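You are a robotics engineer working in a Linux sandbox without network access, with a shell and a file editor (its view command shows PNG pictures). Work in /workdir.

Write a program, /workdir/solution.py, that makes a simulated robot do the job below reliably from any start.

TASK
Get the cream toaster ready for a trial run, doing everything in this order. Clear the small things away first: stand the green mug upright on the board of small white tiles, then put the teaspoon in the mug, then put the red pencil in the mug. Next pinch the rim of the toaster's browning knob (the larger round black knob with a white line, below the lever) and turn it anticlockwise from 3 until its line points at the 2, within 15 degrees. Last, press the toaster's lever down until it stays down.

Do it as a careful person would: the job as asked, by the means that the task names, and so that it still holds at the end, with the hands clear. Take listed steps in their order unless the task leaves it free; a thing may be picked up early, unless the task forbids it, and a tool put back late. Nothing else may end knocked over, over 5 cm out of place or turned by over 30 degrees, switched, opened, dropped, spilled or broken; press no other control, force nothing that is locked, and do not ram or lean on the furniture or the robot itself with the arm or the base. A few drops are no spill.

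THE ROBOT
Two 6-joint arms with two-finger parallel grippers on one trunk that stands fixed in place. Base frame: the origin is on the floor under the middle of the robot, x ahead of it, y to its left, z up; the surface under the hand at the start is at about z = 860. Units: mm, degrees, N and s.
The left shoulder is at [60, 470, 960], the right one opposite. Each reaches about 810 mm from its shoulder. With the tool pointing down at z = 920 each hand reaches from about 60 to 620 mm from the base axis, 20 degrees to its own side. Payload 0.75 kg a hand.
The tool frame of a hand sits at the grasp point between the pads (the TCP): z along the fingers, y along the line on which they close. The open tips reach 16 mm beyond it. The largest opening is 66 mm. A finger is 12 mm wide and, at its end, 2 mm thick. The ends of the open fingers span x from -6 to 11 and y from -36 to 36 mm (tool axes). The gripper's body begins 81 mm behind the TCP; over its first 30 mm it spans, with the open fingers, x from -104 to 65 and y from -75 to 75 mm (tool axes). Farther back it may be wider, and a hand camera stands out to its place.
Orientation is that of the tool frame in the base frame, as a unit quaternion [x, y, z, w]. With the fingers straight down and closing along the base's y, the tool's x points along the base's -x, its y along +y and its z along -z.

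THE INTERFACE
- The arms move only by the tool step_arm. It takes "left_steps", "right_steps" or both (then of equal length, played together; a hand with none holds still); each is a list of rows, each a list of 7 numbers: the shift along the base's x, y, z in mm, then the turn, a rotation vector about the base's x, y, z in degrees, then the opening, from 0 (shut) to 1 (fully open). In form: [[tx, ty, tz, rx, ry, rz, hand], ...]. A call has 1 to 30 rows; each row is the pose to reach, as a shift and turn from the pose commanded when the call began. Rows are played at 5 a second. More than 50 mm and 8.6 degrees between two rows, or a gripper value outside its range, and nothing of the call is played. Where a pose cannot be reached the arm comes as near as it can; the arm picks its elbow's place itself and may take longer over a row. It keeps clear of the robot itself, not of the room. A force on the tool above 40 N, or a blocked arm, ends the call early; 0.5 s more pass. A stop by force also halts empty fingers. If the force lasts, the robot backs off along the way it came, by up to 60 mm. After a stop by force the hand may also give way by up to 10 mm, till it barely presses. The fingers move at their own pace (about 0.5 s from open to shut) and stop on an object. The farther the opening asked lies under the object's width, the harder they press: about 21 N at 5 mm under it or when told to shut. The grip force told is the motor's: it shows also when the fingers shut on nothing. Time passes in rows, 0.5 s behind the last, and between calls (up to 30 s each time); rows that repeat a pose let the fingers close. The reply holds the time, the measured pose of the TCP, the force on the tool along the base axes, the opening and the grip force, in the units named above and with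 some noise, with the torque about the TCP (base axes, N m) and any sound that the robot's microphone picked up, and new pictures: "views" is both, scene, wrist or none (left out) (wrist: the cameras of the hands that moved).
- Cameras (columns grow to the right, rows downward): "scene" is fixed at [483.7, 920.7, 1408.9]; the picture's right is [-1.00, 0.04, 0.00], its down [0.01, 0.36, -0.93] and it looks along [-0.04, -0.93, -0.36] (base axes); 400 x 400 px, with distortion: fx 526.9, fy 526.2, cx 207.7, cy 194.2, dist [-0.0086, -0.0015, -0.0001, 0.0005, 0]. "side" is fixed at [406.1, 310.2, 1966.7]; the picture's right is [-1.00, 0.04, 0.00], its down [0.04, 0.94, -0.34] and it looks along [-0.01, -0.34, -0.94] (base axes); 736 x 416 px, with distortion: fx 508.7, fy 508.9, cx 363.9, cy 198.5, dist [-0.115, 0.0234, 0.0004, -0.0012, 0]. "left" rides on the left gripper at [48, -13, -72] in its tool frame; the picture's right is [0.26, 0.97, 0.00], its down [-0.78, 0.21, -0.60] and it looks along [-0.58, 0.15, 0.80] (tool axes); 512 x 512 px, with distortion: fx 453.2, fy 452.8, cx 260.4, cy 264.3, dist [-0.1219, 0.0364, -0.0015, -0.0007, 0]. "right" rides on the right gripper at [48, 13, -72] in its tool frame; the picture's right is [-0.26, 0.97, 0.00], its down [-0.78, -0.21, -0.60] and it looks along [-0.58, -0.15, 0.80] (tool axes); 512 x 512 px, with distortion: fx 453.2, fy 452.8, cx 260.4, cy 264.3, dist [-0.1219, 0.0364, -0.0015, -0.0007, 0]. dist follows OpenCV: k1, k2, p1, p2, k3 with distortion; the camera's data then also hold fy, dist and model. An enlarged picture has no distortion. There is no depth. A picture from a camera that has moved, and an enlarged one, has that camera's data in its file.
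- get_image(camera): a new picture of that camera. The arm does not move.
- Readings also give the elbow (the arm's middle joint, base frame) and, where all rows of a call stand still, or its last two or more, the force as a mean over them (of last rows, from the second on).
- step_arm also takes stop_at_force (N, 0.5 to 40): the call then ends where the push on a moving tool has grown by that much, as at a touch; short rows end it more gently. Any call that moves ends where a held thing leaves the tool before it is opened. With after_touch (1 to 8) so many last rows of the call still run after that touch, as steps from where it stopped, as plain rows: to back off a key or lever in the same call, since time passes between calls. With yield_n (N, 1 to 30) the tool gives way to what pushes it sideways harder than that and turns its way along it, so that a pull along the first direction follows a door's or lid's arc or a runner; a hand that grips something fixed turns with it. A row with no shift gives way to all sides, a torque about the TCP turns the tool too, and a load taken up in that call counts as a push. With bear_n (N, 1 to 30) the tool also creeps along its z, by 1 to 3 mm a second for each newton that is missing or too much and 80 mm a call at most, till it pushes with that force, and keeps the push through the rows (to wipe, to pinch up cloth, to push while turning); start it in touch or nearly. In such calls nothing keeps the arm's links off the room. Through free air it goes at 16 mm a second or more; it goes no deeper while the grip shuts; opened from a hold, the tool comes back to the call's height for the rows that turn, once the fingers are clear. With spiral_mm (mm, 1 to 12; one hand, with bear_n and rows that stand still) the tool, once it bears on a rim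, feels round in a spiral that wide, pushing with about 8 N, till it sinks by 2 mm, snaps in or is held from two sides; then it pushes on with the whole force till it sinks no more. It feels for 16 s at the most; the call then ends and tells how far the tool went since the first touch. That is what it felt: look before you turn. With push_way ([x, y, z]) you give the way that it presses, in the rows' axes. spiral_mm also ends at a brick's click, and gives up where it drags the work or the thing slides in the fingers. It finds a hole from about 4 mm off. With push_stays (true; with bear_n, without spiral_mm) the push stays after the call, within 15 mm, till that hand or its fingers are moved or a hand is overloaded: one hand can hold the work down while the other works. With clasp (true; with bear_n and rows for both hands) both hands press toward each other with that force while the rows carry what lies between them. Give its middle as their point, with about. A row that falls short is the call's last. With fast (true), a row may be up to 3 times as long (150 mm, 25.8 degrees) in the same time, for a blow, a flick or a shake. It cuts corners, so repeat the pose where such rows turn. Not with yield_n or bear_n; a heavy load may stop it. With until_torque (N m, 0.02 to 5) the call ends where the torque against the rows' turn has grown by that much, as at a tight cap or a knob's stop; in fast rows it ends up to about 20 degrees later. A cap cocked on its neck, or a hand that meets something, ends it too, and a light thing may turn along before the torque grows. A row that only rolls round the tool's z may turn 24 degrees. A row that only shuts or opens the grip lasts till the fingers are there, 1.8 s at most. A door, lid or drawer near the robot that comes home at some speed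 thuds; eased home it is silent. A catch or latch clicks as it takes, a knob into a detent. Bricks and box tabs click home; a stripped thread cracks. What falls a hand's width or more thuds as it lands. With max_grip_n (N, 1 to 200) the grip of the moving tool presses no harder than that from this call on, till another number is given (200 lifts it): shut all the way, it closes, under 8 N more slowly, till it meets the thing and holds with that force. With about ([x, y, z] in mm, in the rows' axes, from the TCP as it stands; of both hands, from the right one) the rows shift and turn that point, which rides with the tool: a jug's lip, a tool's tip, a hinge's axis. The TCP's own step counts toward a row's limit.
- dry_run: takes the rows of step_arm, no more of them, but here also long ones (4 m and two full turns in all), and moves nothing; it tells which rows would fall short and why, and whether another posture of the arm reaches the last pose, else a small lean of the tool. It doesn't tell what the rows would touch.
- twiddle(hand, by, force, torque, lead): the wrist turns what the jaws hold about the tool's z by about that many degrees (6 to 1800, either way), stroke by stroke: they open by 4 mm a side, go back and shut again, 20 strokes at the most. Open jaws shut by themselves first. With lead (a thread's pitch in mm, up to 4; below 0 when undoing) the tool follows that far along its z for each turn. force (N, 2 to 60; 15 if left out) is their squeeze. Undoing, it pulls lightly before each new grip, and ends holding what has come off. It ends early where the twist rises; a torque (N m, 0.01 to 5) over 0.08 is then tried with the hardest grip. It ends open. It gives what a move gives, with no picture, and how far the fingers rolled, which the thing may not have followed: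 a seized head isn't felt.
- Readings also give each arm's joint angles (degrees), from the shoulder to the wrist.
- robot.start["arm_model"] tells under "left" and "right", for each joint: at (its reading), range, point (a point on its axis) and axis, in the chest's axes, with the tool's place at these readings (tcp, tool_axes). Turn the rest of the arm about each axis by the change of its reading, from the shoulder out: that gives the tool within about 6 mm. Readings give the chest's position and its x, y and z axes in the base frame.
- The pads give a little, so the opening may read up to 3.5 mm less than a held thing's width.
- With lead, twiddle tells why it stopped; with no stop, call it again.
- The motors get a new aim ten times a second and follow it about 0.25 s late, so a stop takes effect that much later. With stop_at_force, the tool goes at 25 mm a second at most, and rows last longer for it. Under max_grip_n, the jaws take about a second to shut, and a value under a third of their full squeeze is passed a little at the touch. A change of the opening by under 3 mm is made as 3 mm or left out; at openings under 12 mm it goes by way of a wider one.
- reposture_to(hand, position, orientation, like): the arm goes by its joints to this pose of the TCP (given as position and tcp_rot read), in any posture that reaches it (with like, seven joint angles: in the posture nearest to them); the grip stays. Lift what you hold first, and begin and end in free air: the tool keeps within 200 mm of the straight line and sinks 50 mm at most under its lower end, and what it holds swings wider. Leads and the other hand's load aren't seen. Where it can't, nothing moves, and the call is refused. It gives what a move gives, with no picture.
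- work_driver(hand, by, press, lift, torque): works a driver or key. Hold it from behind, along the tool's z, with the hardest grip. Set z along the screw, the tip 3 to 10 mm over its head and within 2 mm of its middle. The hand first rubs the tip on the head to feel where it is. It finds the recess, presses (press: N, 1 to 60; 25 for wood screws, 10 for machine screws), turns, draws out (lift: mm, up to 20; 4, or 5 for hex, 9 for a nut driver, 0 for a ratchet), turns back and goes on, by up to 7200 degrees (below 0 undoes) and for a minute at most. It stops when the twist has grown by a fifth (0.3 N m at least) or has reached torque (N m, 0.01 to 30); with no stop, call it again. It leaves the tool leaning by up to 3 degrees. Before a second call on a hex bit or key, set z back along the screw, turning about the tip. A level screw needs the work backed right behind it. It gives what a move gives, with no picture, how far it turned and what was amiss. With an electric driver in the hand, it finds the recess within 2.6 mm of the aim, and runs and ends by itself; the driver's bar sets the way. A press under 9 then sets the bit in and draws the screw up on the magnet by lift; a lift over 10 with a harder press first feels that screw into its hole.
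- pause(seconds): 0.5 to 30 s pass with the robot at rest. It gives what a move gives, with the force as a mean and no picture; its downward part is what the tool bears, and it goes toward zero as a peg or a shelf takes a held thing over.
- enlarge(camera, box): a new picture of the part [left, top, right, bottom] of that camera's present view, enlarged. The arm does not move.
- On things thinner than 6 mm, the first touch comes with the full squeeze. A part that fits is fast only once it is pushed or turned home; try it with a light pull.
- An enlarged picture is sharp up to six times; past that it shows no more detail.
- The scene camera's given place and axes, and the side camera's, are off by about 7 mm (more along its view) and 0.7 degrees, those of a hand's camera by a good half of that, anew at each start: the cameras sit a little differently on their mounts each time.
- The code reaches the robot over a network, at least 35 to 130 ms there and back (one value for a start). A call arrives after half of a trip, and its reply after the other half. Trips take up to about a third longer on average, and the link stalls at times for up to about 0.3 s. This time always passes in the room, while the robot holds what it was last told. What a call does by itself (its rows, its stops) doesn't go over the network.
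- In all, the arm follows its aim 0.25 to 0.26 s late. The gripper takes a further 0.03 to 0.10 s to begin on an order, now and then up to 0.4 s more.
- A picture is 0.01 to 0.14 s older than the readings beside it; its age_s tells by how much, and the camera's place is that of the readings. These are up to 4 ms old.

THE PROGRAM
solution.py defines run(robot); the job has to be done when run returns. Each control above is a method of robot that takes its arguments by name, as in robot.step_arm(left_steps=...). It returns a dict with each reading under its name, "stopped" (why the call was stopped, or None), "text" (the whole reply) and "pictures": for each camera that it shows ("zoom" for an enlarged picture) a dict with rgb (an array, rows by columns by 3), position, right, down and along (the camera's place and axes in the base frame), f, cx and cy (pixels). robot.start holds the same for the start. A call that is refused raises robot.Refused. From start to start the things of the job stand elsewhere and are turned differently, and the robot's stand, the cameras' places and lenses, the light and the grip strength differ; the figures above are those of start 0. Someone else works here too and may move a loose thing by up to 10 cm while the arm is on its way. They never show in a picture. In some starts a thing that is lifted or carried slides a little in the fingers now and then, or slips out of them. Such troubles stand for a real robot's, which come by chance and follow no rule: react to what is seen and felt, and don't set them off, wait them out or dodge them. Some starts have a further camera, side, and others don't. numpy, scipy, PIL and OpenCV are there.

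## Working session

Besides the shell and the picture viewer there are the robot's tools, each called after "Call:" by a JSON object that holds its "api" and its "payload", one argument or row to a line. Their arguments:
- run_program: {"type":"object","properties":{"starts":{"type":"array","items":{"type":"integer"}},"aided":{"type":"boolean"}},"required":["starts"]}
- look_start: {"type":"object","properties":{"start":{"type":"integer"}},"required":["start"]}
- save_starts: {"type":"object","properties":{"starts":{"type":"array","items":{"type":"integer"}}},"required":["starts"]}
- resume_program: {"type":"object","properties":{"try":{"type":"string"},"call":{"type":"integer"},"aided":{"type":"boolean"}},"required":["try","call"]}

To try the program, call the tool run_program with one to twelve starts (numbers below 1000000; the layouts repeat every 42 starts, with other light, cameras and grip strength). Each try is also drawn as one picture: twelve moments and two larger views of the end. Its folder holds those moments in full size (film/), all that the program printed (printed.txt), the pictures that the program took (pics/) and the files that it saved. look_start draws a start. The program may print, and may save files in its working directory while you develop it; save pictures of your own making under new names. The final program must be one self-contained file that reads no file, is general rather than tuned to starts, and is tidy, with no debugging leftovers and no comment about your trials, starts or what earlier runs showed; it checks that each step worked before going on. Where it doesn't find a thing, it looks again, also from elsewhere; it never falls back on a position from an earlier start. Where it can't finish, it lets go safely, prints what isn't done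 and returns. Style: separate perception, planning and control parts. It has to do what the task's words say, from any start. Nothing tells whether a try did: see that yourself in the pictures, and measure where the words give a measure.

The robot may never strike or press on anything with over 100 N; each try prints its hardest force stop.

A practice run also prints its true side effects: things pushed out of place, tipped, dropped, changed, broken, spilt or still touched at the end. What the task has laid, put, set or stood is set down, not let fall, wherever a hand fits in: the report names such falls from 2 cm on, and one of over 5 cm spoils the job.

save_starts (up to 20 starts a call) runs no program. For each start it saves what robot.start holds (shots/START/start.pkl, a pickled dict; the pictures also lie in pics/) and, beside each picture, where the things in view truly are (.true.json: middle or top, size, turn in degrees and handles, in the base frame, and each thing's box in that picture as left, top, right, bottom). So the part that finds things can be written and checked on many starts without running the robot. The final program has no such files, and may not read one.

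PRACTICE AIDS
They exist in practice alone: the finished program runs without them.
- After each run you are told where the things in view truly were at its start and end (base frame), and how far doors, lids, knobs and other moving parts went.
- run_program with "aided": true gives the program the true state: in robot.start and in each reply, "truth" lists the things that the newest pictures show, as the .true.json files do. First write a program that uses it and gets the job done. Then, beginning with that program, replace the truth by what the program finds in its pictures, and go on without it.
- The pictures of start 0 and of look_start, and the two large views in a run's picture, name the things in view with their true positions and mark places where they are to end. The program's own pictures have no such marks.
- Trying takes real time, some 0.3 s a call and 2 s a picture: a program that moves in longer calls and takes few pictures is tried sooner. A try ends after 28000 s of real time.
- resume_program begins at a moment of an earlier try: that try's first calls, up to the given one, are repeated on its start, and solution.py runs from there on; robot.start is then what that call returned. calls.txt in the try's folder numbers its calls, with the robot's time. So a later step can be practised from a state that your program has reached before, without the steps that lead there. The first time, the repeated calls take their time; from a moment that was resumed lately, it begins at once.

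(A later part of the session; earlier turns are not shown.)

```bash
cd /workdir && cat src/p3_plan.py src/p3b_grasps.py
```

```text
# ======================================================================================================
# Planning
# ======================================================================================================

UPPER_ARM = (59.55, 0.0, 300.0)
FOREARM = 300.0
HAND = 199.8
FULL_OPENING = 66.0
JOINT_LOW = np.array([-60, -75, 28, -165, 15, -168.0])
JOINT_HIGH = np.array([120, 66, 150, 165, 108, 168.0])
JOINT_EFFORT = np.array([1.0, 1.0, 0.7, 0.5, 0.5, 0.3])
UPPER_ARM_BALLS, ARM_BALLS = 4, 11
PARKED = np.array([-35, -35, 100, 0, 90, 0.0])


def finger_balls(opening):
    """Centre and radius of balls that cover both fingers, in the tool frame."""
    finger = ((0, 1, 11, 6), (0, 4, -2, 9), (-8, 9, -22, 11), (8, 9, -22, 11), (-15, 13, -46, 14), (16, 13, -46, 14))
    return [(x, side * (opening / 2 + y), z, r) for side in (-1, 1) for x, y, z, r in finger]


class Chain:
    """Kinematics and shape of one arm, with the corrections found by calibration."""

    def __init__(self, side, mount):
        self.sign = 1 if side == "right" else -1
        self.shoulder = shift(60, -470 * self.sign, 960)
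        self.nominal_mount = self.mount = mount
        self.offsets = np.zeros(6)

    def frames(self, joints):
        """Poses of the upper arm, the forearm and the tool."""
        q1, q2, q3, q4, q5, q6 = np.moveaxis(joints, -1, 0)
        upper = self.shoulder @ turn("z", self.sign * q1) @ turn("y", q2)
        fore = upper @ shift(*UPPER_ARM) @ turn("y", q3 - 90)
        wrist = fore @ shift(FOREARM) @ turn("x", self.sign * q4) @ turn("y", q5) @ turn("x", self.sign * q6)
        return upper, fore, wrist @ shift(HAND) @ turn("y", 90.0)

    def forward(self, joints):
        return self.frames(joints)[2]

    def solve(self, pose):
        """Joint angles for tool poses, elbow up and wrist unflipped; NaN where a pose is too far."""
        x, y, z = np.moveaxis(origin(pose) - HAND * pose[..., :3, 2] - origin(self.shoulder), -1, 0)
        radius, length = np.hypot(x, y), np.hypot(UPPER_ARM[0], UPPER_ARM[2])
        span = np.hypot(radius, z)
        with np.errstate(invalid="ignore"):
            rise = np.arctan2(z, radius) + np.arccos((length ** 2 + span ** 2 - FOREARM ** 2) / (2 * length * span))
        azimuth = np.degrees(np.arctan2(y, x))
        lean = np.degrees(np.arctan2(UPPER_ARM[2], UPPER_ARM[0]) - rise)
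        dip = np.degrees(np.arctan2(length * np.sin(rise) - z, radius - length * np.cos(rise)))
        rest = turn("y", -dip) @ turn("z", -azimuth) @ pose @ turn("y", -90.0)
        twist = np.degrees(np.arctan2(rest[..., 1, 0], -rest[..., 2, 0]))
        bend = np.degrees(np.arccos(np.clip(rest[..., 0, 0], -1, 1)))
        roll = np.degrees(np.arctan2(rest[..., 0, 1], rest[..., 0, 2]))
        return np.stack([self.sign * azimuth, lean, dip - lean + 90, self.sign * twist, bend, self.sign * roll], -1)

    def balls(self, joints, opening, load=()):
        """Centres and radii of balls that cover the arm, and which of them may come down to the bench."""
        body = [(x, y, -88, 17) for x in (-11, 13) for y in (-62, -37, -12, 12, 37, 62)]
        body += [(57, 13 * self.sign, -81, 14), (35, 13 * self.sign, -88, 9), (-62, 0, -122, 20)]
        body += [(-87, y, -113, 25) for y in (-8, 8)] + [(0, 0, -120, 32), (0, 0, -160, 35), (0, 0, -200, 38)]
        low = finger_balls(opening) + list(load)
        parts = [grid([0], [0], np.linspace(100, 300, UPPER_ARM_BALLS), [45]),
                 grid(np.linspace(0, 270, ARM_BALLS - UPPER_ARM_BALLS), [0], [0], [34]), np.array(body + low, float)]
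        centres = np.concatenate([carry(frame, part[:, :3]) for frame, part in zip(self.frames(joints), parts)], -2)
        radii = np.vstack(parts)[:, 3]
        return centres, radii, np.arange(len(radii)) >= len(radii) - len(low)

    def gravity(self, joints):
        """Rough torques of the arm's own weight about its joints, in N m."""
        upper, fore, tool = self.frames(joints)
        elbow, wrist = origin(fore), origin(tool) - HAND * tool[:3, 2]
        masses = ((0.79, carry(upper, [(21, 0, 226)])[0]), (0.74, carry(fore, [(188, 0, 0)])[0]),
                  (0.96, carry(tool, [(-17, 0, -100)])[0]))
        bend = (fore @ turn("x", self.sign * joints[3]))[:3, 1]
        hinges = ((origin(upper), upper[:3, 1], 0), (elbow, upper[:3, 1], 1), (wrist, self.sign * fore[:3, 0], 2),
                  (wrist, bend, 2))
        torques = [sum(np.cross(at - pivot, (0, 0, -9.81e-3 * mass)) @ axis for mass, at in masses[first:])
                   for pivot, axis, first in hinges]
        return np.array([0, *torques, 0])


def within_limits(joints):
    return ((joints >= JOINT_LOW) & (joints <= JOINT_HIGH)).all(-1)


def effort(start, end):
    return norm((end - start) * JOINT_EFFORT)


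class Block:
    """An upright box with rounded corners, from the bench up to a height; with no sides left, a cylinder."""

    def __init__(self, pose, half, top, rounding=0.0):
        self.to_local, self.half, self.top, self.rounding = inverse(pose), np.array(half) - rounding, top, rounding

    def distance(self, points):
        beyond = np.abs(carry(self.to_local, points)[..., :2]) - self.half
        aside = norm(np.maximum(beyond, 0)) + np.minimum(beyond.max(-1), 0) - self.rounding
        above = points[..., 2] - self.top
        return np.hypot(np.maximum(aside, 0), np.maximum(above, 0)) + np.minimum(np.maximum(aside, above), 0)


class Room:
    """What an arm has to keep clear of: named blocks, and a floor that lies above the low things."""

    def __init__(self, blocks, floor):
        self.blocks, self.floor = blocks, floor

    def without(self, *names, floor=None):
        return Room({name: block for name, block in self.blocks.items() if name not in names}, floor or self.floor)

    def distance(self, points):
        return np.min([block.distance(points) for block in self.blocks.values()], 0)

    def clearance(self, chain, joints, opening, load=(), reaching=False):
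        """Least distance to anything; when reaching, the fingers and their load may go below the floor."""
        centres, radii, low = chain.balls(joints, opening, load)
        gaps = np.where(low & reaching, np.inf, centres[..., 2] - self.floor)
        gaps[..., :UPPER_ARM_BALLS] = np.inf
        from_column = norm(centres[..., ARM_BALLS:, :2] - origin(chain.shoulder)[:2]) - 90
        gaps[..., ARM_BALLS:] = np.minimum(gaps[..., ARM_BALLS:], from_column)
        return (np.minimum(gaps, self.distance(centres)) - radii).min(-1)

    def hides(self, eyes, points):
        """For each eye and each of a thing's points, whether a block other than that thing's own lies between them."""
        lines = points[:, None] + (eyes[:, None, None] - points[:, None]) * np.linspace(0.08, 0.8, 10)[:, None]
        others = [block for block in self.blocks.values() if block.distance(points.mean(0)[None])[0] > 0]
        return np.any([block.distance(lines).min(-1) < 5 for block in others], 0)


def room_around(chain, poses, contents):
    """The room around an arm, with the other arm parked; until the tall things are found, it stays above them all."""
    idle = shift(60, 470 * chain.sign) @ turn("z", -chain.sign * PARKED[0])
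    blocks = {"arm": Block(idle @ shift(80), (230, 95), 2000, 80)}
    if "board" in poses:
        blocks["board"] = Block(poses["board"], BOARD_HALF, BENCH + BOARD_HEIGHT)
    if "toaster" in poses:
        blocks["toaster"] = Block(poses["toaster"] @ shift(*TOASTER_MIDDLE), TOASTER_HALF, BENCH + TOASTER_HEIGHT, 30)
        blocks["knobs"] = Block(poses["toaster"] @ shift(2, 28), (7, 40), BENCH + KNOB_HEIGHT + KNOB_RADIUS)
        blocks["lever"] = Block(poses["toaster"] @ shift(0, LEVER_ASIDE), (-LEVER_FRONT, 17), BENCH + LEVER_TOP)
    if "mug" in poses:
        rim = poses["mug"][2, 3] + MUG_HEIGHT
        blocks["mug"] = Block(poses["mug"], (MUG_RADIUS,) * 2, rim, MUG_RADIUS)
        blocks["handle"] = Block(poses["mug"] @ shift(55), (MUG_HANDLE - 55, 7), rim - 8)
        if contents:
            jutting = 1.8 * max(STICKS[name].half for name in contents) - MUG_HEIGHT
            blocks["contents"] = Block(poses["mug"], (MUG_RADIUS + jutting / 2,) * 2, rim + jutting, MUG_RADIUS + jutting / 2)
    unknown = TOASTER_HEIGHT if "toaster" not in poses else BOARD_HEIGHT + MUG_HEIGHT if "mug" not in poses else CLUTTER
    return Room(blocks, BENCH + unknown)


def plan_route(chain, room, start, goal, opening, load=(), margin=18.0):
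    """Corners of a path through joint space that keeps clear of the room."""
    if np.isnan(goal).any():
        raise Setback("the goal is out of the arm's reach")
    ends = room.clearance(chain, np.array([start, goal]), opening, load)

    def clear(corners):
        path = np.vstack([np.linspace(a, b, 2 + int(effort(a, b) / 2.5)) for a, b in zip(corners, corners[1:])])
        needed = np.minimum(margin, np.minimum(ends[0] + effort(start, path), ends[1] + effort(goal, path)) - 4)
        return (room.clearance(chain, path, opening, load) >= needed).all()

    if clear([start, goal]):
        return np.array([start, goal])
    rng = np.random.default_rng(0)
    for shares, spread in (([0.5], 12), ([0.5], 25), ([0.1, 0.9], 15), ([0.1, 0.9], 30)):
        middles = start + np.array(shares)[:, None] * (goal - start)
        vias = middles + rng.normal((0, -spread / 2, 0, 0, 0, 0), spread, (300, len(shares), 6))
        vias = vias[within_limits(vias).all(1)]
        vias = vias[(room.clearance(chain, vias, opening, load) > margin).all(1)]
        routes = [np.vstack([start, via, goal]) for via in vias]
        for route in sorted(routes, key=lambda route: effort(route[:-1], route[1:]).sum())[:60]:
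            if clear(route):
                return route
    raise Setback("no free path for the arm")


def plan_line(chain, start, end, pitch=8.0):
    """Joint angles along the straight way between two tool poses."""
    step = step_between(start, end)
    count = 2 + int(max(norm(step[:3]), 3 * norm(step[3:])) / pitch)
    path = chain.solve(np.array([stepped(start, step * share) for share in np.linspace(0, 1, count)]))
    if not (np.abs(np.diff(path, axis=0)) < 20).all():
        raise Setback("the arm cannot follow a straight line there")
    return path


def eased(chain, corners, speed):
    """Postures, one for each row, along the corners of a joint path; the pace eases in and out."""
    fine = np.vstack([np.linspace(a, b, 8, endpoint=False) for a, b in zip(corners, corners[1:])] + [corners[-1]])
    lengths = np.maximum(norm(np.diff(origin(chain.forward(fine)), axis=0)), 4 * np.abs(np.diff(fine, axis=0)).max(1))
    marks = np.r_[0, np.cumsum(lengths)]
    shares = np.linspace(0, 1, 2 + int(1.3 * marks[-1] * 5 / speed))[1:]
    ways = marks[-1] * (shares - 0.6 * np.sin(2 * np.pi * shares) / (2 * np.pi))
    return np.stack([np.interp(ways, marks, column) for column in fine.T], 1)


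def viewpoints(chain, room, points, wish):
    """Postures that show some points, and how far each falls short of the wish (distance, elevation, azimuths)."""
    target, (distance, elevation, azimuths) = points.mean(0), wish
    spans = ((0.85 * distance, distance + 220), (max(10, elevation - 35), min(88, elevation + 25)), azimuths,
             (0, 360), (-20, 2), (-10, 10))
    rng = np.random.default_rng(int(1000 * np.abs(target).sum()))
    far, steep, azimuth, roll, raised, aside = (rng.uniform(*span, 20000) for span in spans)
    cameras = shift(*target) @ pointing(azimuth, steep, roll) @ shift(z=-far) @ turn("x", raised) @ turn("y", aside)
    joints = chain.solve(cameras @ inverse(chain.mount))
    good = np.flatnonzero(within_limits(joints))[:2000]
    good = good[room.clearance(chain, joints[good], FULL_OPENING) > 22]

    rays = carry(inverse(cameras[good]), points)
    rays /= norm(rays)[..., None]
    balls = np.array(finger_balls(FULL_OPENING))
    centres = carry(inverse(chain.mount), balls[:, :3])
    covered = (rays @ centres.T > np.sqrt(norm(centres) ** 2 - (balls[:, 3] + 3) ** 2)).any(-1)
    outside = np.abs(rays[..., :2]).max(-1) > 0.5 * rays[..., 2]
    lost = (covered | outside | room.hides(origin(cameras[good]), points)).mean(1)
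    stretch = np.maximum(58 - joints[good, 2], 0)
    off_wish = 0.4 * np.abs(far[good] - distance) + 1.2 * np.abs(steep[good] - elevation)
    return joints[good], off_wish + 400 * lost + stretch ** 2 / 3


def most_telling(chain, candidates, taken, board):
    """How much a sighting of the board from each candidate posture would add to the calibration."""
    joints = np.vstack([candidates, *taken])

    def seen(errors):
        cameras = chain.forward(joints + errors[:6]) @ chain.mount @ from_step(errors[6:12])
        return inverse(cameras) @ board @ placed(*errors[12:14], 0, errors[14])

    spread = np.r_[OFFSET_SPREAD, MOUNT_SPREAD, 10, 10, 2]
    slopes = np.stack([step_between(seen(0 * spread), seen(error)) * (1, 1, 1, 3, 3, 3) for error in np.diag(spread)], -1)
    news = np.swapaxes(slopes, 1, 2) @ slopes / 0.6 ** 2
    return np.linalg.slogdet(np.eye(len(spread)) + news[len(candidates):].sum(0) + news[:len(candidates)])[1]



# ------------------------------------------------------------------------------------------ holds

DOWN = turn("y", 180.0)
FROM_TIPS = shift(-3, 0, -16)       # leads from the middle of the fingers' ends to the TCP
UNDER_RIM = shift(MUG_RADIUS - MUG_WALL / 2, 0, MUG_HEIGHT - 8)
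RIM_OPENING, STICK_OPENING, KNOB_OPENING = 32.0, 36.0, 42.0
CARRY_HEIGHT = BENCH + CLUTTER + 20
RELAY_COST = 70.0                   # a stick is laid down on the way if the direct plan costs more
RAKE_COST = 120.0                   # and it is first drawn into the open if that saves more than this
RAKE_LENGTH = 80.0
STICK_LIFT = 70.0
FEEL_INSIDE = 56.0                  # from this height over the mug's floor, a stick is lowered by feel

Plan = namedtuple("Plan", "cost hold stations")     # the tool's pose in a thing's frame, and that thing's poses


def strain(chain, room, poses, opening, load=()):
    """Cost of sequences of tool poses: it grows near obstacles, joint limits and full stretch; infinite beyond them."""
    joints = chain.solve(poses)
    slack = np.minimum(joints - JOINT_LOW, JOINT_HIGH - joints).min((-2, -1))
    cost, fits = np.full(slack.shape, np.inf), slack > 0
    gap = room.clearance(chain, joints[fits], opening, load, reaching=True).min(-1)
    way = effort(joints[fits][:, :-1], joints[fits][:, 1:]).sum(-1)
    stretch = np.maximum(54 - joints[fits][..., 2].min(-1), 0)
    cost[fits] = np.where(gap > 3, 200 / np.maximum(gap, 3) + 80 / (slack[fits] + 3) + way / 15 + stretch ** 2 / 8, np.inf)
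    return cost


def cheapest(costs):
    index = np.unravel_index(costs.argmin(), costs.shape)
    return costs[index], *index


def hovering(pose):
    """Where the hand waits above a tool pose, with that place in its camera's view."""
    return raised(backed(pose, 30), 28)


def from_above(poses, short=8):
    """The way down to each tool pose, ending a little short of it."""
    return np.stack([hovering(poses), raised(poses, 28), raised(poses, short)], -3)


def rim_holds(on_wall, side, tilt):
    """One finger inside the mug and one outside, at frames on its wall; the hand tilts along the wall."""
    on_rim = on_wall @ shift(-(tilt / 28) ** 2) @ turn("z", side) @ DOWN
    return on_rim @ shift(tilt / 5.5, 0, 10 - np.abs(tilt) / 10) @ turn("y", tilt) @ FROM_TIPS


def plan_mug_move(chain, room, mug, goal):
    """Pinch the mug's wall at the rim and carry it low to a goal.

    To reach far, the hand tilts along the wall; beyond that it leans across it, and the mug leans along at first.
    """
    around, side, tilt, lean = grid(np.arange(45, 316, 10), (-90, 90), np.arange(-60, 61, 6), np.arange(0, 57, 8)).T
    on_wall = turn("z", around) @ UNDER_RIM
    holds = rim_holds(on_wall, side, tilt)
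    shares = np.array([0, 0, 0.25, 0.5, 0.75, 1, 1])
    leaning = on_wall[:, None] @ turn("y", lean[:, None] * ramp(shares, 0.7, 0)) @ inverse(on_wall)[:, None]
    awkward = (tilt / 9) ** 2 + 4 * np.maximum(np.abs(tilt) - 48, 0) + lean + 5 * np.maximum(lean - 36, 0)
    picking = strain(chain, room, from_above(mug @ leaning[:, 0] @ holds, 0), RIM_OPENING) + awkward
    some = np.argsort(picking)[:100]

    x, y, _ = (origin(mug) + shares[:, None] * (goal - origin(mug))).T
    z = np.r_[mug[2, 3], [CARRY_HEIGHT] * 5, goal[2]]
    stations = placed(x, y, z, yaw_of(mug) + np.arange(-120, 121, 10)[:, None] * shares) @ leaning[some, None]
    outline = np.vstack([rings([MUG_RADIUS], (10, 90), 12), (MUG_HANDLE, 0, 50)])
    around_mug = room.without("handle", "board")
    gaps = around_mug.distance(carry(stations, outline)).min((-2, -1))
    brushing = 8 * np.maximum(min(around_mug.distance(carry(mug, outline)).min(), 20) - gaps, 0)
    carrying = strain(chain, room.without("handle"), stations @ holds[some, None, None], RIM_OPENING)
    cost, hold, way = cheapest(picking[some, None] + carrying + brushing)
    return Plan(cost, holds[some[hold]], stations[hold, way])


def plan_mug_righting(chain, room, fallen, handle_side):
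    """Pinch the rim of a fallen mug across from its handle, and raise it while the foot slides underneath."""
    around, side, tilt = grid(-handle_side * np.arange(70, 141, 10), (-90, 90), np.arange(-66, 67, 6)).T
    holds = rim_holds(turn("z", around) @ UNDER_RIM, side, tilt)
    approach = (fallen @ ON_ITS_SIDE @ holds)[:, None] @ shift(z=np.array([-70, -35, 0]))
    picking = strain(chain, room, approach, RIM_OPENING) + (tilt / 12) ** 2 + 4 * np.maximum(np.abs(tilt) - 48, 0)

    shares, swings = np.linspace(0, 1, 10), np.arange(-150, 151, 15)[:, None]
    middles = fallen @ shift(MUG_HEIGHT / 2) @ turn("z", swings * ramp(shares, 0.3, 1))
    stations = (middles @ shift(MUG_RADIUS * shares - MUG_HEIGHT / 2 * (1 - shares), 0, 6 * np.sqrt(shares))
                @ turn("y", -90 * shares) @ ON_ITS_SIDE)
    raising = strain(chain, room, stations @ holds[:, None, None], RIM_OPENING) + np.abs(swings.T) / 10
    cost, hold, way = cheapest(picking[:, None] + raising)
    return Plan(cost, holds[hold], stations[way])


def stick_holds(pinch, rolls=(0,), cants=(0,)):
    """Fingertips on the surface, across a stick; unrolled, the hand's camera looks towards its front end.

    The hand tilts along the stick and cants across it. Returns the holds and how awkward each is.
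    """
    roll, tilt, cant = grid(rolls, np.arange(-40, 41, 10), cants).T
    low_corner = 5 * np.abs(np.sin(np.radians(tilt))) + STICK_OPENING / 2 * np.abs(np.sin(np.radians(cant)))
    holds = shift(pinch, 0, low_corner) @ turn("x", cant) @ turn("z", roll) @ DOWN @ turn("y", tilt) @ FROM_TIPS
    return holds, (tilt / 15) ** 2 + 1.5 * np.abs(cant)


def stick_balls(stick, hold):
    """Balls that cover a held stick, in the tool frame."""
    centres = carry(inverse(hold), grid(np.linspace(-stick.half, stick.half, 8), [0], [stick.axis]))
    return np.c_[centres, np.full(len(centres), 12.0)]


def stick_picks(chain, room, stick, poses, holds):
    """Cost of taking a stick at each pose, for each of its likenesses and each hold."""
    alike = poses[..., None, :, :] @ turn("z", np.array(stick.likenesses, float))
    picks = alike[..., None, :, :] @ holds
    return strain(chain, room, np.concatenate([raised(picks, STICK_LIFT)[..., None, :, :], from_above(picks)], -3), STICK_OPENING)


def plan_insertion(chain, room, stick, hold, mug):
    """Lower a held stick, front end first, from above the mug to its floor."""
    azimuth, lean = grid(np.arange(0, 360, 10), np.arange(-20, 21, 5)).T
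    heights = np.array([MUG_HEIGHT + 30, MUG_HEIGHT - 8, MUG_FLOOR + FEEL_INSIDE, MUG_FLOOR])
    aside = -44 * np.tan(np.radians(lean))[:, None] * (0, 0, 1, 1)
    stations = (shift(*origin(mug)) @ turn("z", azimuth[:, None]) @ shift(aside, 0, heights)
                @ turn("y", 90 + lean[:, None]) @ shift(-stick.half, 0, -stick.axis))
    cost, way = cheapest(strain(chain, room, stations @ hold, STICK_OPENING) + (lean / 8) ** 2)
    return Plan(cost, hold, stations[way])


def direct_costs(chain, room, stick, poses, mug):
    """Cost of bringing a stick from each pose into the mug, by likeness and hold, and the insertion for each hold."""
    holds, awkward = stick_holds(stick.pinch)
    insertions = [plan_insertion(chain, room, stick, hold, mug) for hold in holds]
    return stick_picks(chain, room, stick, poses, holds) + awkward + [plan.cost for plan in insertions], insertions


def plan_stick_move(chain, room, stick, pose, mug):
    """Take a stick so that the same hand can put it in the mug; the first station is where it lies."""
    costs, insertions = direct_costs(chain, room, stick, pose, mug)
    cost, like, hold = cheapest(costs)
    return Plan(cost, insertions[hold].hold, [pose @ turn("z", stick.likenesses[like]), *insertions[hold].stations])


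def free_places(room, stick, poses):
    """Poses for a stick on the bench, between the things that are known to stand on it and clear of them."""
    corners = [origin(pose) for pose in poses.values()] + list(carry(poses["toaster"], grid((20, 250), (-40, 100), [0])))
    sides = ConvexHull(np.array(corners)[:, :2]).equations
    x, y, yaw = grid(np.arange(*WORK_AREA[:2], 25), np.arange(*WORK_AREA[2:], 25), np.arange(0, 360, 30)).T
    places = placed(x, y, BENCH, yaw)
    points = carry(places, grid(np.linspace(-stick.half, stick.half, 7), [0], [0]))
    inside = (points[..., :2] @ sides[:, :2].T + sides[:, 2]).max((1, 2)) < 25
    return places[inside & (room.distance(points).min(1) > 25)]


def plan_stick_relay(chain, room, stick, pose, places, onward):
    """Lay a stick down at one of some places, given the cost of going on from each."""
    options = [stick_holds(pinch, (0, 180), (-20, -10, 0, 10, 20)) for pinch in (stick.pinch, -25, 8)]
    holds, awkward = map(np.concatenate, zip(*options))
    picking = stick_picks(chain, room, stick, pose, holds) + awkward
    some = np.argsort(picking.min(0))[:16]
    laying = stick_picks(chain, room, stick._replace(likenesses=(0,)), places, holds[some])
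    way = norm(origin(places) - origin(pose)) / 30
    cost, place, like, hold = cheapest(picking[:, some] + laying + (onward + way)[:, None, None])
    return Plan(cost, holds[some[hold]], [pose @ turn("z", stick.likenesses[like]), places[place]])


def plan_stick_rake(chain, room, stick, pose):
    """Draw a stick out of a tight place, with the shut fingertips slanting down behind it."""
    side, skew, pitch, roll, along, behind = grid((-90, 90), np.arange(-60, 61, 20), np.arange(35, 76, 10),
                                                  np.arange(0, 360, 45), np.arange(-50, 51, 25), (0, 5, 10)).T
    ahead = turn("z", side + skew)
    holds = shift(along) @ ahead @ shift(behind, 0, 4) @ pointing(0, pitch, roll) @ FROM_TIPS
    stations = pose @ ahead[:, None] @ shift(-np.linspace(0, RAKE_LENGTH, 3)) @ inverse(ahead)[:, None]
    drawing = stations @ holds[:, None]
    poses = np.concatenate([from_above(drawing[:, 0]), drawing, hovering(drawing[:, -1:])], 1)
    gaps = room.distance(carry(stations[:, 1:], grid(np.linspace(-stick.half, stick.half, 7), [0], [0]))).min(-1)
    awkward = np.maximum(70 - gaps, 0).sum(1) / 2 + np.abs(skew) / 5 + np.abs(along) / 5 + 3 * (10 - behind)
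    cost, way = cheapest(strain(chain, room, poses, 0.0) + awkward)
    return Plan(cost, holds[way], stations[way])


def plan_knob_stroke(chain, room, toaster, by):
    """Pinch the knob's rim, coming down at a slant, and turn it clockwise by an angle."""
    pitch, middle, roll = grid(np.arange(12, 45, 2), np.arange(-40, 41, 4), (0, 180)).T
    holds = turn("x", middle - by / 2) @ shift(TOASTER_FACE - 4 - pitch / 16) @ pointing(0, pitch, roll) @ FROM_TIPS
    stations = toaster @ shift(z=KNOB_HEIGHT) @ turn("x", np.linspace(0, by, 5))
    turning = shift(-8) @ stations @ holds[:, None]
    poses = np.concatenate([backed(turning[:, :1], 35), turning, backed(turning[:, -1:], 35)], 1)
    cost, hold = cheapest(strain(chain, room, poses, KNOB_OPENING) + (pitch / 12) ** 2)
    return Plan(cost, holds[hold], stations)


def plan_knob_turn(chain, room, toaster, by):
    """The whole turn in one stroke or, where that is a stretch, its first half."""
    whole, half = (plan_knob_stroke(chain, room, toaster, share * by) for share in (1, 0.5))
    return whole if whole.cost < half.cost + 10 else half._replace(cost=half.cost + 10)


def plan_lever_press(chain, room, toaster):
    """Push the lever's paddle straight down with the shut fingertips."""
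    azimuth, pitch, roll = grid(np.arange(-30, 31, 10), np.arange(35, 66, 5), (0, 180)).T
    holds = shift(LEVER_FRONT + 12.5, 0, 5 * np.cos(np.radians(pitch))) @ pointing(azimuth, pitch, roll) @ FROM_TIPS
    stations = toaster @ shift(0, LEVER_ASIDE, LEVER_TOP - np.array([-20, 0, LEVER_TRAVEL / 2, LEVER_TRAVEL + 5]))
    cost, hold = cheapest(strain(chain, room, stations @ holds[:, None], 0.0) + ((pitch - 52) / 8) ** 2 + (azimuth / 12) ** 2)
    return Plan(cost, holds[hold], stations)
```

```bash
cd /workdir && cat src/p4_control.py; cat dev/rec.py dev/x6.py
```

```text
# ======================================================================================================
# Control
# ======================================================================================================

SAG = np.array([0.0, 0.17, 0.085, 0.5, 0.3, 0.0])          # degrees a joint gives per N m of weight
FRICTION = np.array([0.17, 0.52, 0.5, 0.16, 0.25, 0.18])   # degrees a moving joint trails its aim
LOADED_FRICTION = np.array([0.0, 0.06, 0.0, 0.0, 0.0, 0.0])
STRETCHED = 80.0                                           # elbow angle under which friction can read as a push
FEEL_STEP = 4.0
PUSH_STEP = 7.0
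HARDEST_PUSH = 65.0                                        # mm by which an aim may lie beyond what the tool touches


def stairs(start, end, heading, rise):
    """Postures, and the way each joint is pushed in them, that move shoulder and elbow by turns.

    When the two move against each other in a stretched arm, their friction reads as a large force on the tool.
    Here the one that raises the hand goes first, while the other is pushed the same way, too weakly to follow.
    """
    rising = 1 if heading[1] < 0 else 2
    up, down = heading.copy(), heading.copy()
    up[1:3], down[1:3] = -0.6, 0.6
    up[rising], down[3 - rising] = -1, 1
    corners = np.linspace(start, end, 2 + int(np.abs(end - start)[1:3].max() / rise))
    for last, goal in zip(corners, corners[1:]):
        high = last.copy()
        high[[rising, 4]] += (goal - last)[rising] * np.array([1, -1])
        yield from ((last, up), (high, up), (high, up), (high, down), (goal, down), (goal, down))


class Arm:
    """Moves one arm along joint paths, making up for its soft, sticking joints."""

    def __init__(self, robot, side):
        self.robot, self.side = robot, side
        self.reply = robot.start
        self.chain = Chain(side, inverse(self._read_pose()) @ camera_pose(robot.start["pictures"][side]))
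        self.opening = FULL_OPENING
        self.load = ()
        self.lean = np.zeros(6)
        self.heading = np.ones(6)
        self.trim = np.zeros((2, 6))
        self.wary_below = 0.0
        self.aim = None
        self.tints = []

    # -------------------------------------------------------------------------------------- readings

    def _read_pose(self):
        pose = shift(*self.reply[self.side + "_position"])
        pose[:3, :3] = Rotation.from_quat(self.reply[self.side + "_tcp_rot"]).as_matrix()
        return pose

    @property
    def readings(self):
        """Joint angles as the motors tell them; the tool's pose gives them more finely than their own list."""
        listed = np.delete(self.reply[self.side + "_joint angles"], 2)
        solved = self.chain.solve(self._read_pose())
        return solved if (np.abs(solved - listed) < 3).all() else listed

    @property
    def joints(self):
        return self.readings + self.chain.offsets

    @property
    def pose(self):
        return self.chain.forward(self.joints)

    @property
    def width(self):
        return self.reply[self.side + "_grip_width"]

    def view(self):
        """A new picture from the hand's camera, with the fingers masked."""
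        picture = self.robot.get_image(camera=self.side)["pictures"][self.side]
        fingers = [carry(self.pose, corners) for corners in finger_corners(self.width)]
        return View(picture, self.pose @ self.chain.mount, self.tints, fingers)

    # -------------------------------------------------------------------------------------- commands

    def _call(self, control, **arguments):
        try:
            self.reply = control(**arguments)
        except self.robot.Refused as refusal:
            raise Setback(f"the {self.side} arm was refused a move: {refusal}") from refusal

    def _known_aim(self):
        """The commanded pose; if it is not known, the pose that the arm is in is commanded first."""
        for _ in range(3):
            if self.aim is None:
                pose, posture = self._read_pose(), list(self.reply[self.side + "_joint angles"])
                self._call(self.robot.reposture_to, hand=self.side, position=origin(pose).tolist(), like=posture,
                           orientation=Rotation.from_matrix(pose[:3, :3]).as_quat().tolist())
                self.aim = None if self.reply["stopped"] else pose
        return self._read_pose() if self.aim is None else self.aim

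    def _play(self, aims):
        """Play commanded poses as rows."""
        for part in np.split(np.array(aims), range(30, len(aims), 30)):
            rows = np.c_[step_between(self._known_aim(), part), np.full(len(part), self.opening / FULL_OPENING)]
            self._call(self.robot.step_arm, views="none", **{self.side + "_steps": rows.tolist()})
            trouble = self.reply["stopped"] or ("out of reach" if "out of reach" in self.reply["text"] else None)
            self.aim = None if trouble else part[-1]
            if trouble:
                self.load = () if "left the tool" in trouble else self.load
                raise (Blocked if "force on the tool" in trouble else Setback)(f"the {self.side} arm reports: {trouble}")

    def _lag(self, joints, push):
        """How far each joint comes to rest from its aim, given the way it is pushed."""
        weight = self.chain.gravity(joints)
        learned = (self.trim[0] * (1 + push) + self.trim[1] * (1 - push)) / 2
        return SAG * weight - push * (FRICTION + LOADED_FRICTION * np.abs(weight)) + learned

    def _aims(self, goals, free):
        """The poses to command so that the joints pass through some postures."""
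        aims, last = [self._known_aim()], self.joints
        for goal in goals:
            moving = np.abs(goal - last) > 0.06
            self.heading = np.where(moving, np.sign(goal - last), self.heading)
            by_turns = goal[2] < self.wary_below and self.heading[1] != self.heading[2]
            for joints, push in stairs(last, goal, self.heading, 2.5 if free else 0.8) if by_turns else [(goal, self.heading)]:
                previous = aims[-1]
                step = step_between(previous, self.chain.forward(joints - self.chain.offsets - self._lag(joints, push) + self.lean))
                parts = 1 + int(max(norm(step[:3]) / 48, norm(step[3:]) / 8.3))
                aims += [stepped(previous, step * share) for share in np.arange(1, parts + 1) / parts]
            last = np.where(moving, goal, last)
        return aims[1:] + aims[-1:]

    def follow(self, path, speed=150.0, free=True):
        """Move along the corners of a joint path; in free air, learn from the miss.

        A stretched arm that is stopped by its own friction goes on by stairs, for as long as it gets ahead.
        """
        start = self.joints
        goals = eased(self.chain, np.vstack([start, path]), speed)
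        rest, stalls = goals, 0
        while True:
            try:
                self._play(self._aims(rest, free))
                break
            except Blocked:
                reached = effort(self.joints, rest).argmin()
                rest, stalls = rest[reached:], stalls + (reached == 0)
                if stalls > 2 or self.joints[2] > STRETCHED:
                    raise
                self.wary_below = max(self.wary_below, self.joints[2] + 12)
        if free and not len(self.load):
            miss = 0.8 * np.clip(self.joints - goals[-1], -1, 1) * (np.abs(goals - start).max(0) > 0.06)
            self.trim = np.clip(self.trim + miss * [self.heading > 0, self.heading < 0], -1.5, 1.5)

    def settle(self, goal, tolerance=1.0):
        """Correct the tool's pose in free air until it is at the goal."""
        for _ in range(4):
            miss = step_between(self.pose, goal)
            if norm(miss[:3]) < tolerance and norm(miss[3:]) < tolerance:
                return
            self.follow(plan_line(self.chain, self.pose, goal)[-1:])

    def glide(self, *goals, speed=70.0, free=True):
        """Move the tool in straight lines through some poses."""
        lines = [plan_line(self.chain, start, end)[1:] for start, end in zip((self.pose, *goals), goals)]
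        self.follow(np.vstack(lines), speed, free)

    def feel_to(self, goal, way=(0, 0, -1), early=1.0, beyond=2.0):
        """Feel along a direction, from short of a pose, until the tool or its load meets something.

        The aim is left a little beyond the touch, or short of it; returns the shift from the pose to that aim.
        """
        def along(distance):
            return shift(*np.multiply(way, distance))

        def depth():
            return (origin(self.pose) - origin(goal)) @ way

        self.glide(along(-early) @ goal, speed=45.0, free=False)
        for aim in np.arange(FEEL_STEP - early, 13, FEEL_STEP):
            before = depth()
            self.glide(along(aim) @ goal, free=False)
            print('    feel',aim,(depth()-before).round(1),depth().round(1))
            if depth() - before < FEEL_STEP / 2 and depth() < aim - 4.5:
                break
        offset = along(depth() + beyond)
        self.glide(offset @ goal, free=False)
        print('    eased',depth().round(1),self.reply[self.side+'_wrist_force'])
        return offset

    def push_down(self, start, travel):
        """Push straight down from a pose against a resistance, leaning ever harder, until the way ends."""
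        try:
            for _ in range(30):
                depth = start[2, 3] - self.pose[2, 3]
                goal = self.chain.solve(shift(z=-depth - PUSH_STEP) @ start)
                self.follow(goal[None], 60.0, free=False)
                self.lean += 0.6 * (goal - self.joints)
                advance = start[2, 3] - self.pose[2, 3] - depth
                overreach = self.pose[2, 3] - self.chain.forward(goal + self.lean)[2, 3]
                print('   push',depth.round(1),advance.round(1),overreach.round(1),step_between(start,self.pose),self.reply[self.side+'_wrist_force'])
                if depth > travel + 12 or overreach > HARDEST_PUSH or (depth > travel - 5 and advance < 0.5):
                    return
        finally:
            self.lean = np.zeros(6)

    def grip(self, opening):
        """Open or shut the fingers without moving the arm; returns the width that they come to."""
        self.opening = opening
        try:
            self._play([self._known_aim()] * 3)
        except Blocked:
            self._play([self._known_aim()] * 3)
        return self.width


# ---- development recorder
import pickle as _pickle, time as _time
np.set_printoptions(precision=1,suppress=True,linewidth=200)
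REC=[]; TRUTH={}
JOB=[]; FREE={}
def _truth(r,n=0):
    held=JOB[0].held.name if JOB and JOB[0].held else None
    if held: FREE[held]=n
    for t in r.get('truth') or []:
        o=TRUTH.get(t['name']); k={'teaspoon':'spoon'}.get(t['name'],t['name'])
        if o and 'centre' in o and 'centre' in t and o['n']>FREE.get(k,-9)+1 and k!='toaster lever' and norm(np.array(t['centre'])-o['centre'])>6:
            print('   MOVED',k,o['centre'],t['centre'],'calls',o['n'],n,'tilt',t.get('tilt'),'hands',r.get('left_position'),r.get('right_position'))
        TRUTH[t['name']]=dict(t,n=n)
def tposes(T=TRUTH):
    P={}
    if 'mug' in T: t=T['mug']; P['mug']=placed(*t['centre'][:2],t['foot_top_z'][0],t['yaw'])@shift(-19)
    if 'tile sample board' in T: t=T['tile sample board']; P['board']=placed(*t['centre'][:2],882,t['yaw'])
    for a,b in(('spoon','teaspoon'),('pencil','pencil')):
        if b in T: t=T[b]; P[a]=placed(*t['centre'][:2],860,t['yaw'])
    if 'toaster browning dial' in T: P['toaster']=placed(*T['toaster browning dial']['centre'][:2],860,0)
    elif 'toaster lever' in T: h=T['toaster lever']['handles'][0]; P['toaster']=placed(h[0]+9.5,h[1]-30,860,0)
    return P
class Rec:
    def __init__(s,robot): s.r=robot; s.start=robot.start; s.Refused=robot.Refused; s.n=0; s.t=0; _truth(robot.start)
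    def __getattr__(s,k):
        def f(**kw):
            r=getattr(s.r,k)(**kw); s.n+=1; s.t=r.get('time',s.t); _truth(r,s.n); s.last=r
            if r.get('stopped') or 'out of reach' in r['text']: print('   !! call',s.n,k,str(r.get('stopped'))[:75],[l for l in r['text'].split('\n') if 'reach' in l])
            if 'force on' in str(r.get('stopped')): sd='left' if 'left hand' in r['stopped'] else 'right'; print('      at',r[sd+'_position'],r[sd+'_joint angles'],r[sd+'_wrist_force'],r['stopped'][75:230])
            if 'left the tool' in str(r.get('stopped')): print('   SLIP',JOB[0].held and JOB[0].held.name,r.get(JOB[0].active.side+'_position'),[(k,t['centre'],t.get('tilt')) for k,t in TRUTH.items() if k in('mug','teaspoon','pencil') and t['n']==s.n])
            snd=[l for l in r['text'].split('\n') if 'sound' in l.lower() or 'heard' in l.lower()]
            if snd: print('   ~~ call',s.n,snd)
            return r
        return f
_vi=View.__init__
def _init(s,picture,pose,tints,hidden=()):
    t0=list(tints); _vi(s,picture,pose,tints,hidden); s.idx=len(REC)
    import sys; names=[]; f=sys._getframe(1)
    while f is not None and len(names)<6: names.append(f.f_code.co_name); f=f.f_back
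    REC.append(dict(args=(picture,pose,t0,hidden),truth=dict(TRUTH),by=names))
View.__init__=_init
def dump(): _pickle.dump(REC,open('views.pkl','wb'))

def _err(name,pose):
    P=tposes()
    if pose is None or name not in P: return None
    d=step_between(P[name],pose); y=wrapped(yaw_of(pose)-yaw_of(P[name]))
    return np.r_[d[:3],wrapped(2*y)/2 if name in('pencil','board') else y]
def report(name,view,pose,score):
    d=view.eye-origin(pose) if pose is not None else np.ones(3)
    print('   see',name,'v%d%s'%(view.idx,getattr(view,'side','s')[0]),'%.2f'%score,'d%.0f el%.0f'%(norm(d),np.degrees(np.arcsin(d[2]/norm(d)))),_err(name.split()[-1],pose))
PEEK=False
def peek(job,arm,tag,goal=None):
    if not PEEK: return
    v=arm.view(); name,hold,_=job.held; t=TRUTH[{'spoon':'teaspoon'}.get(name,name)]
    c={'mug':(19,0,47.5),'spoon':(0,0,7),'pencil':(0,0,3.6)}[name]
    d=carry(inverse(arm.pose),[t['centre']])[0]-carry(inverse(hold),[c])[0]
    print('   peek',tag,'v%d'%v.idx,'w',arm.width,'F',np.round(arm.reply[arm.side+'_wrist_force']),'inhand',d,'z',t['foot_top_z'],'tilt',t.get('tilt'))
_av=Arm.view
def _view(s,*a,**k):
    v=_av(s,*a,**k); v.side=s.side; REC[v.idx].update(side=s.side,readings=s.readings,offsets=s.chain.offsets.copy(),mount=s.chain.mount,nominal=s.chain.nominal_mount,width=s.width); return v
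Arm.view=_view

import builtins as _b
_LOG=open('log.txt','w')
def print(*a,**k):
    _b.print(*a,file=_LOG,**k); _LOG.flush()
    if a and str(a[0]).startswith(('FAILED','Not done','end')): _b.print(*a,**k)
def in_mug(name):
    t=TRUTH['teaspoon' if name=='spoon' else name]; m=origin(tposes()['mug']); d=np.array(t['centre'])-m
    return norm(d[:2])<35 and d[2]>45
def run(robot):
    global PEEK; PEEK=False
    robot=Rec(robot); job=Job(robot); JOB.append(job)
    try:
        for what,attempt,check in job.steps():
            print('==',what,robot.n,robot.t)
            if not job.achieve(attempt,check): print('FAILED'); break
            if 'bear' in what: print('   board',_err('board',job.poses['board']),[a.chain.offsets for a in job.arms])
        job.clear_hands(); print('end',robot.n,robot.t)
    except Setback as x: print('SETBACK',x)
    finally: dump()
```

```bash
cd /workdir && sed -n 1,270p src/p5_task.py
```

```text
# ======================================================================================================
# Looking and travelling
# ======================================================================================================

# How a thing is spotted from afar and measured from near: finder and least score for each, by how much its yaw may
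# differ from the one expected, the points that have to show, and the near view's distance, elevation and azimuths.
Sight = namedtuple("Sight", "spot hint measure sure slew points wish")
ALL_ROUND = (0, 360)
TOASTER_POINTS = np.array([(-5, -15, 24), (-5, -15, 52), (-5, 15, 24), (0, 68, 37), (0, 30, 80), (0, 30, 120), (-16, 30, 162)])
find_spoon, find_pencil = (partial(find_stick, STICKS[name]) for name in ("spoon", "pencil"))
SIGHTS = {
    "board": Sight(find_board, 0.5, find_board, 0.5, 180, grid((-110, 0, 110), (-80, 0, 80), [0]), (320, 68, ALL_ROUND)),
    "mug": Sight(find_mug, 0.42, find_mug, 0.48, 180, rings([46], (45, MUG_HEIGHT), 8), (240, 62, ALL_ROUND)),
    "spoon": Sight(find_spoon, 0.3, find_spoon, 0.56, 180, grid(np.linspace(-78, 78, 9), (-8, 8), [0]), (250, 80, ALL_ROUND)),
    "pencil": Sight(find_pencil, 0.1, find_pencil, 0.55, 180, grid(np.linspace(-92, 92, 9), (-4, 4), [0]), (270, 80, ALL_ROUND)),
    "toaster": Sight(find_toaster_top, 0.55, find_toaster, 0.5, 9, TOASTER_POINTS, (240, 25, (-25, 25))),
}
ON_TILES = SIGHTS["spoon"]._replace(spot=find_spoon_on_tiles, hint=0.38, measure=find_spoon_on_tiles, sure=0.48)


class Workplace:
    """Both arms, what is known of the things on the bench, and the looking and travelling between them."""

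    def __init__(self, robot):
        self.robot = robot
        self.arms = [Arm(robot, side) for side in ("left", "right")]
        self.active = None
        self.poses = {}
        self.guesses = {}
        self.contents = set()       # the sticks that are taken to stand in the mug
        self.scene_tints = []
        picture = robot.start["pictures"]["scene"]
        self.first_view = View(picture, camera_pose(picture), self.scene_tints)

    def room(self, arm):
        return room_around(arm.chain, self.poses, self.contents)

    def ground(self, x, y):
        """Height of the surface that a thing would lie on."""
        if "board" not in self.poses:
            return level(BENCH)(x, y)
        local = carry(inverse(self.poses["board"]), np.c_[x, y, 0 * x])
        return BENCH + BOARD_HEIGHT * (np.abs(local[:, :2]) < BOARD_HALF).all(1)

    def doubt(self, name, guess=None):
        """Stop trusting a thing's pose, and keep it or a better guess as the first place to look."""
        last = self.poses.pop(name, None)
        self.guesses[name] = last if guess is None else guess

    # -------------------------------------------------------------------------------------- travelling

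    def travel(self, arm, joints, room=None):
        """Take an arm to a posture by a free route, with the other arm out of the way."""
        if self.active is not arm:
            self.clear_hands()
        self.active = arm
        route = plan_route(arm.chain, room or self.room(arm), arm.joints, joints, arm.opening, arm.load)
        arm.follow(route[1:], 150.0 if len(arm.load) else 200.0)

    def park(self, arm):
        arm.follow(plan_route(arm.chain, self.room(arm), arm.joints, PARKED, arm.opening)[1:], 230.0)
        self.active = None

    def clear_hands(self):
        if self.active is not None:
            self.park(self.active)

    # -------------------------------------------------------------------------------------- looking

    def look(self, arms, points, wish):
        """A view of some points by the arm that gets one best."""
        options = []
        for arm in arms:
            joints, shortfall = viewpoints(arm.chain, self.room(arm), points, wish)
            cost = shortfall + 0.5 * effort(arm.joints, joints)
            options += [(cost.min(), arm, joints[cost.argmin()])] if len(cost) else []
        if not options:
            raise Setback("there is no place to look from")
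        _, arm, joints = min(options, key=lambda option: option[0])
        self.travel(arm, joints)
        if arm.opening < FULL_OPENING:
            arm.grip(FULL_OPENING)
        return arm.view()

    def scene_view(self):
        return View(self.robot.get_image(camera="scene")["pictures"]["scene"], self.first_view.pose, self.scene_tints)

    def confirm_mug(self):
        """Make sure that the scene camera does not show the mug elsewhere than it is thought to be."""
        view, place = self.scene_view(), origin(self.poses["mug"])
        elsewhere, best = find_mug(view, area_around(place, 130), self.ground)
        report('confirm mug',view,elsewhere,best)
        if best > SIGHTS["mug"].hint and norm(origin(elsewhere) - place) > 22:
            if find_mug(view, area_around(place, 4), self.ground)[1] < 0.8 * best:
                self.poses["mug"] = elsewhere
                raise Setback("the mug is no longer where it was")

    def overviews(self):
        """Views that cover the work area: the scene camera's, and a sweep of the hands' cameras in between."""
        yield self.first_view
        yield self.scene_view()
        for spot in grid((400, 620), (-120, -330, 100, 330), [BENCH]):
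            with suppress(Setback):
                yield self.look(self.arms, spot + grid((-90, 90), (-90, 90), [0]), (380, 70, ALL_ROUND))
                yield self.scene_view()

    def hints_on_tiles(self):
        board = self.poses["board"]
        for azimuth in (0, 120, 240, 60):
            with suppress(Setback):
                view = self.look(self.arms, carry(board, SIGHTS["board"].points), (300, 72, (azimuth - 50, azimuth + 50)))
                pose, score = ON_TILES.spot(view, area_around(origin(board), 165), self.ground)
                report('tiles spoon',view,pose,score)
                if score > ON_TILES.hint:
                    yield pose, ON_TILES

    def hints(self, name):
        """Rough poses of a thing, each with the sight that is to confirm it.

        First comes the last one known, then clear sightings as they are made, and then the best faint ones.
        """
        sight, last = SIGHTS[name], self.poses.get(name, self.guesses.get(name))
        if last is not None:
            yield last, sight
            self.doubt(name, last)
            if name == "spoon":
                yield from self.hints_on_tiles()
        faint = []
        for view in self.overviews():
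            pose, score = sight.spot(view, WORK_AREA, self.ground)
            report('hint '+name,view,pose,score)
            if score > sight.hint:
                yield pose, sight
            elif pose is not None:
                faint.append((score, pose))
        for _ in range(4):
            if faint:
                _, best = max(faint, key=lambda sighting: sighting[0])
                faint = [(score, pose) for score, pose in faint if norm(origin(pose) - origin(best)) > 30]
                yield best, sight

    def locate(self, name, arms=None):
        """Measure a thing's pose from near, with all of it in view; returns the view."""
        for guess, sight in self.hints(name):
            distance, elevation, azimuths = sight.wish
            for share_in_view in (0.99, 0.9, 0.75):
                try:
                    view = self.look(arms or self.arms, carry(guess, sight.points), (distance, elevation, azimuths + yaw_of(guess)))
                except Setback:
                    break
                pose, score = sight.measure(view, area_around(origin(guess), 140), self.ground)
                report(name,view,pose,score)
                if score < 0.6 * sight.sure:
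                    break
                plausible = score > sight.sure and abs(wrapped(yaw_of(pose) - yaw_of(guess))) <= sight.slew
                if plausible and view.shows(carry(pose, sight.points)).mean() > share_in_view:
                    self.poses[name] = pose
                    return view
                guess = pose
        raise Setback(f"the {name} was not found")

    def on_bench(self, name):
        return self.poses[name][2, 3] < BENCH + BOARD_HEIGHT / 2

    def known(self, name):
        """A thing's pose, looked for only if it is in doubt."""
        if name not in self.poses:
            self.locate(name)
        return self.poses[name]

    def sight_board(self, arm, board, tried):
        """A sighting of the board from the posture that adds most to those tried; None if it does not show well."""
        sight = SIGHTS["board"]
        joints, shortfall = viewpoints(arm.chain, self.room(arm), carry(board, sight.points), sight.wish)
        if len(tried) >= 18 or not len(joints):
            raise Setback("the tile board does not show well enough to calibrate the arms")
        some = np.argsort(shortfall)[:400]
        joints, shortfall = joints[some], shortfall[some]
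        worth = most_telling(arm.chain, joints, tried, board) - shortfall / 50 - effort(arm.joints, joints) / 60
        self.travel(arm, joints[worth.argmax()])
        tried.append(arm.joints)
        view = arm.view()
        seen, score = find_board(view, area_around(origin(board), 130))
        if score > 0.3:
            seen = measure_board(view, seen @ turn("z", 180.0 * (abs(wrapped(yaw_of(seen) - yaw_of(board))) > 90)))
        return (arm.chain, arm.readings, inverse(view.pose) @ seen) if score > 0.3 and seen is not None else None

    def calibrate(self):
        """Show the tile board to each hand's camera from several postures, and correct arms and cameras by it."""
        board, sightings = next((pose for pose, _ in self.hints("board")), None), []
        if board is None:
            raise Setback("the tile board was not found")
        for arm in self.arms:
            tried, misfits = [], []
            while sum(s[0] is arm.chain and misfit < 4 for s, misfit in zip(sightings, misfits)) < 5:
                sighting = self.sight_board(arm, board, tried)
                if sighting is not None:
                    sightings.append(sighting)
                    board, misfits = calibrate([each.chain for each in self.arms], sightings, board)
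                    if (misfits > 12).sum() >= 3:
                        self.first_view = self.scene_view()
                        raise Setback("the tile board was moved during the calibration")
        print('  misfits',misfits)
        self.poses["board"] = board
        seen, score = find_board(self.first_view, area_around(origin(board), 100))
        if score > SIGHTS["board"].hint:
            self.first_view.pose = swivelled(self.first_view.pose, origin(seen), origin(board))


# ======================================================================================================
# The job
# ======================================================================================================

ATTEMPTS = 5
Held = namedtuple("Held", "name hold source")       # a thing in the hand, and the tool pose that took it


class Job(Workplace):
    """The steps of the job, each with its check."""

    def __init__(self, robot):
        super().__init__(robot)
        self.held = None
        self.brought = set()        # the sticks that have set out for the mug

    def least_cost(self, planner):
        return min(planner(arm.chain, self.room(arm)).cost for arm in self.arms)

    def best_plan(self, planner, what, arms=None):
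        """The arm for which a planner finds the cheapest plan, and that plan."""
        plans = [(arm, planner(arm.chain, self.room(arm))) for arm in arms or self.arms]
        arm, plan = min(plans, key=lambda pair: pair[1].cost)
        if not np.isfinite(plan.cost):
            raise Setback(f"no hand can reach to {what}")
        print('  plan',what,arm.side,round(plan.cost),'tilt %.0f lean %.0f'%(np.degrees(np.arccos(-plan.hold[2,2])),np.degrees(np.arccos(min(1,plan.stations[0][2,2])))),arm.chain.solve(plan.stations[0]@plan.hold).round())
        return arm, plan

    def poise(self, arm, pose, opening):
        """Bring the hand exactly to a pose in free air."""
        self.travel(arm, arm.chain.solve(pose))
        arm.grip(opening)
        arm.settle(pose, 1.5)

    def pinch(self, arm, name, least, most):
        width = arm.grip(0.0)
        print('  width',width)
        if not least < width < most:
            raise Setback(f"the fingers did not get hold of the {name}")

    def let_go(self, arm, opening):
        arm.grip(opening)
        arm.load, self.held = (), None

    def mug_offset(self, view):
        """How far a close view shows the mug from where it is thought to be."""
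        mug = self.poses["mug"]
        seen, share = find_rim(view, mug, 12)
        report('rim mug',view,seen,share)
        if share > 0.6:
            return shift(*(origin(seen) - origin(mug)))
        if share < 0.2 and view.shows(carry(mug, rings([MUG_RADIUS], [MUG_HEIGHT]))).mean() > 0.25:
            self.doubt("mug")
            raise Setback("the mug is no longer where it was")
        self.confirm_mug()
        return identity()

    # -------------------------------------------------------------------------------------- mug
```

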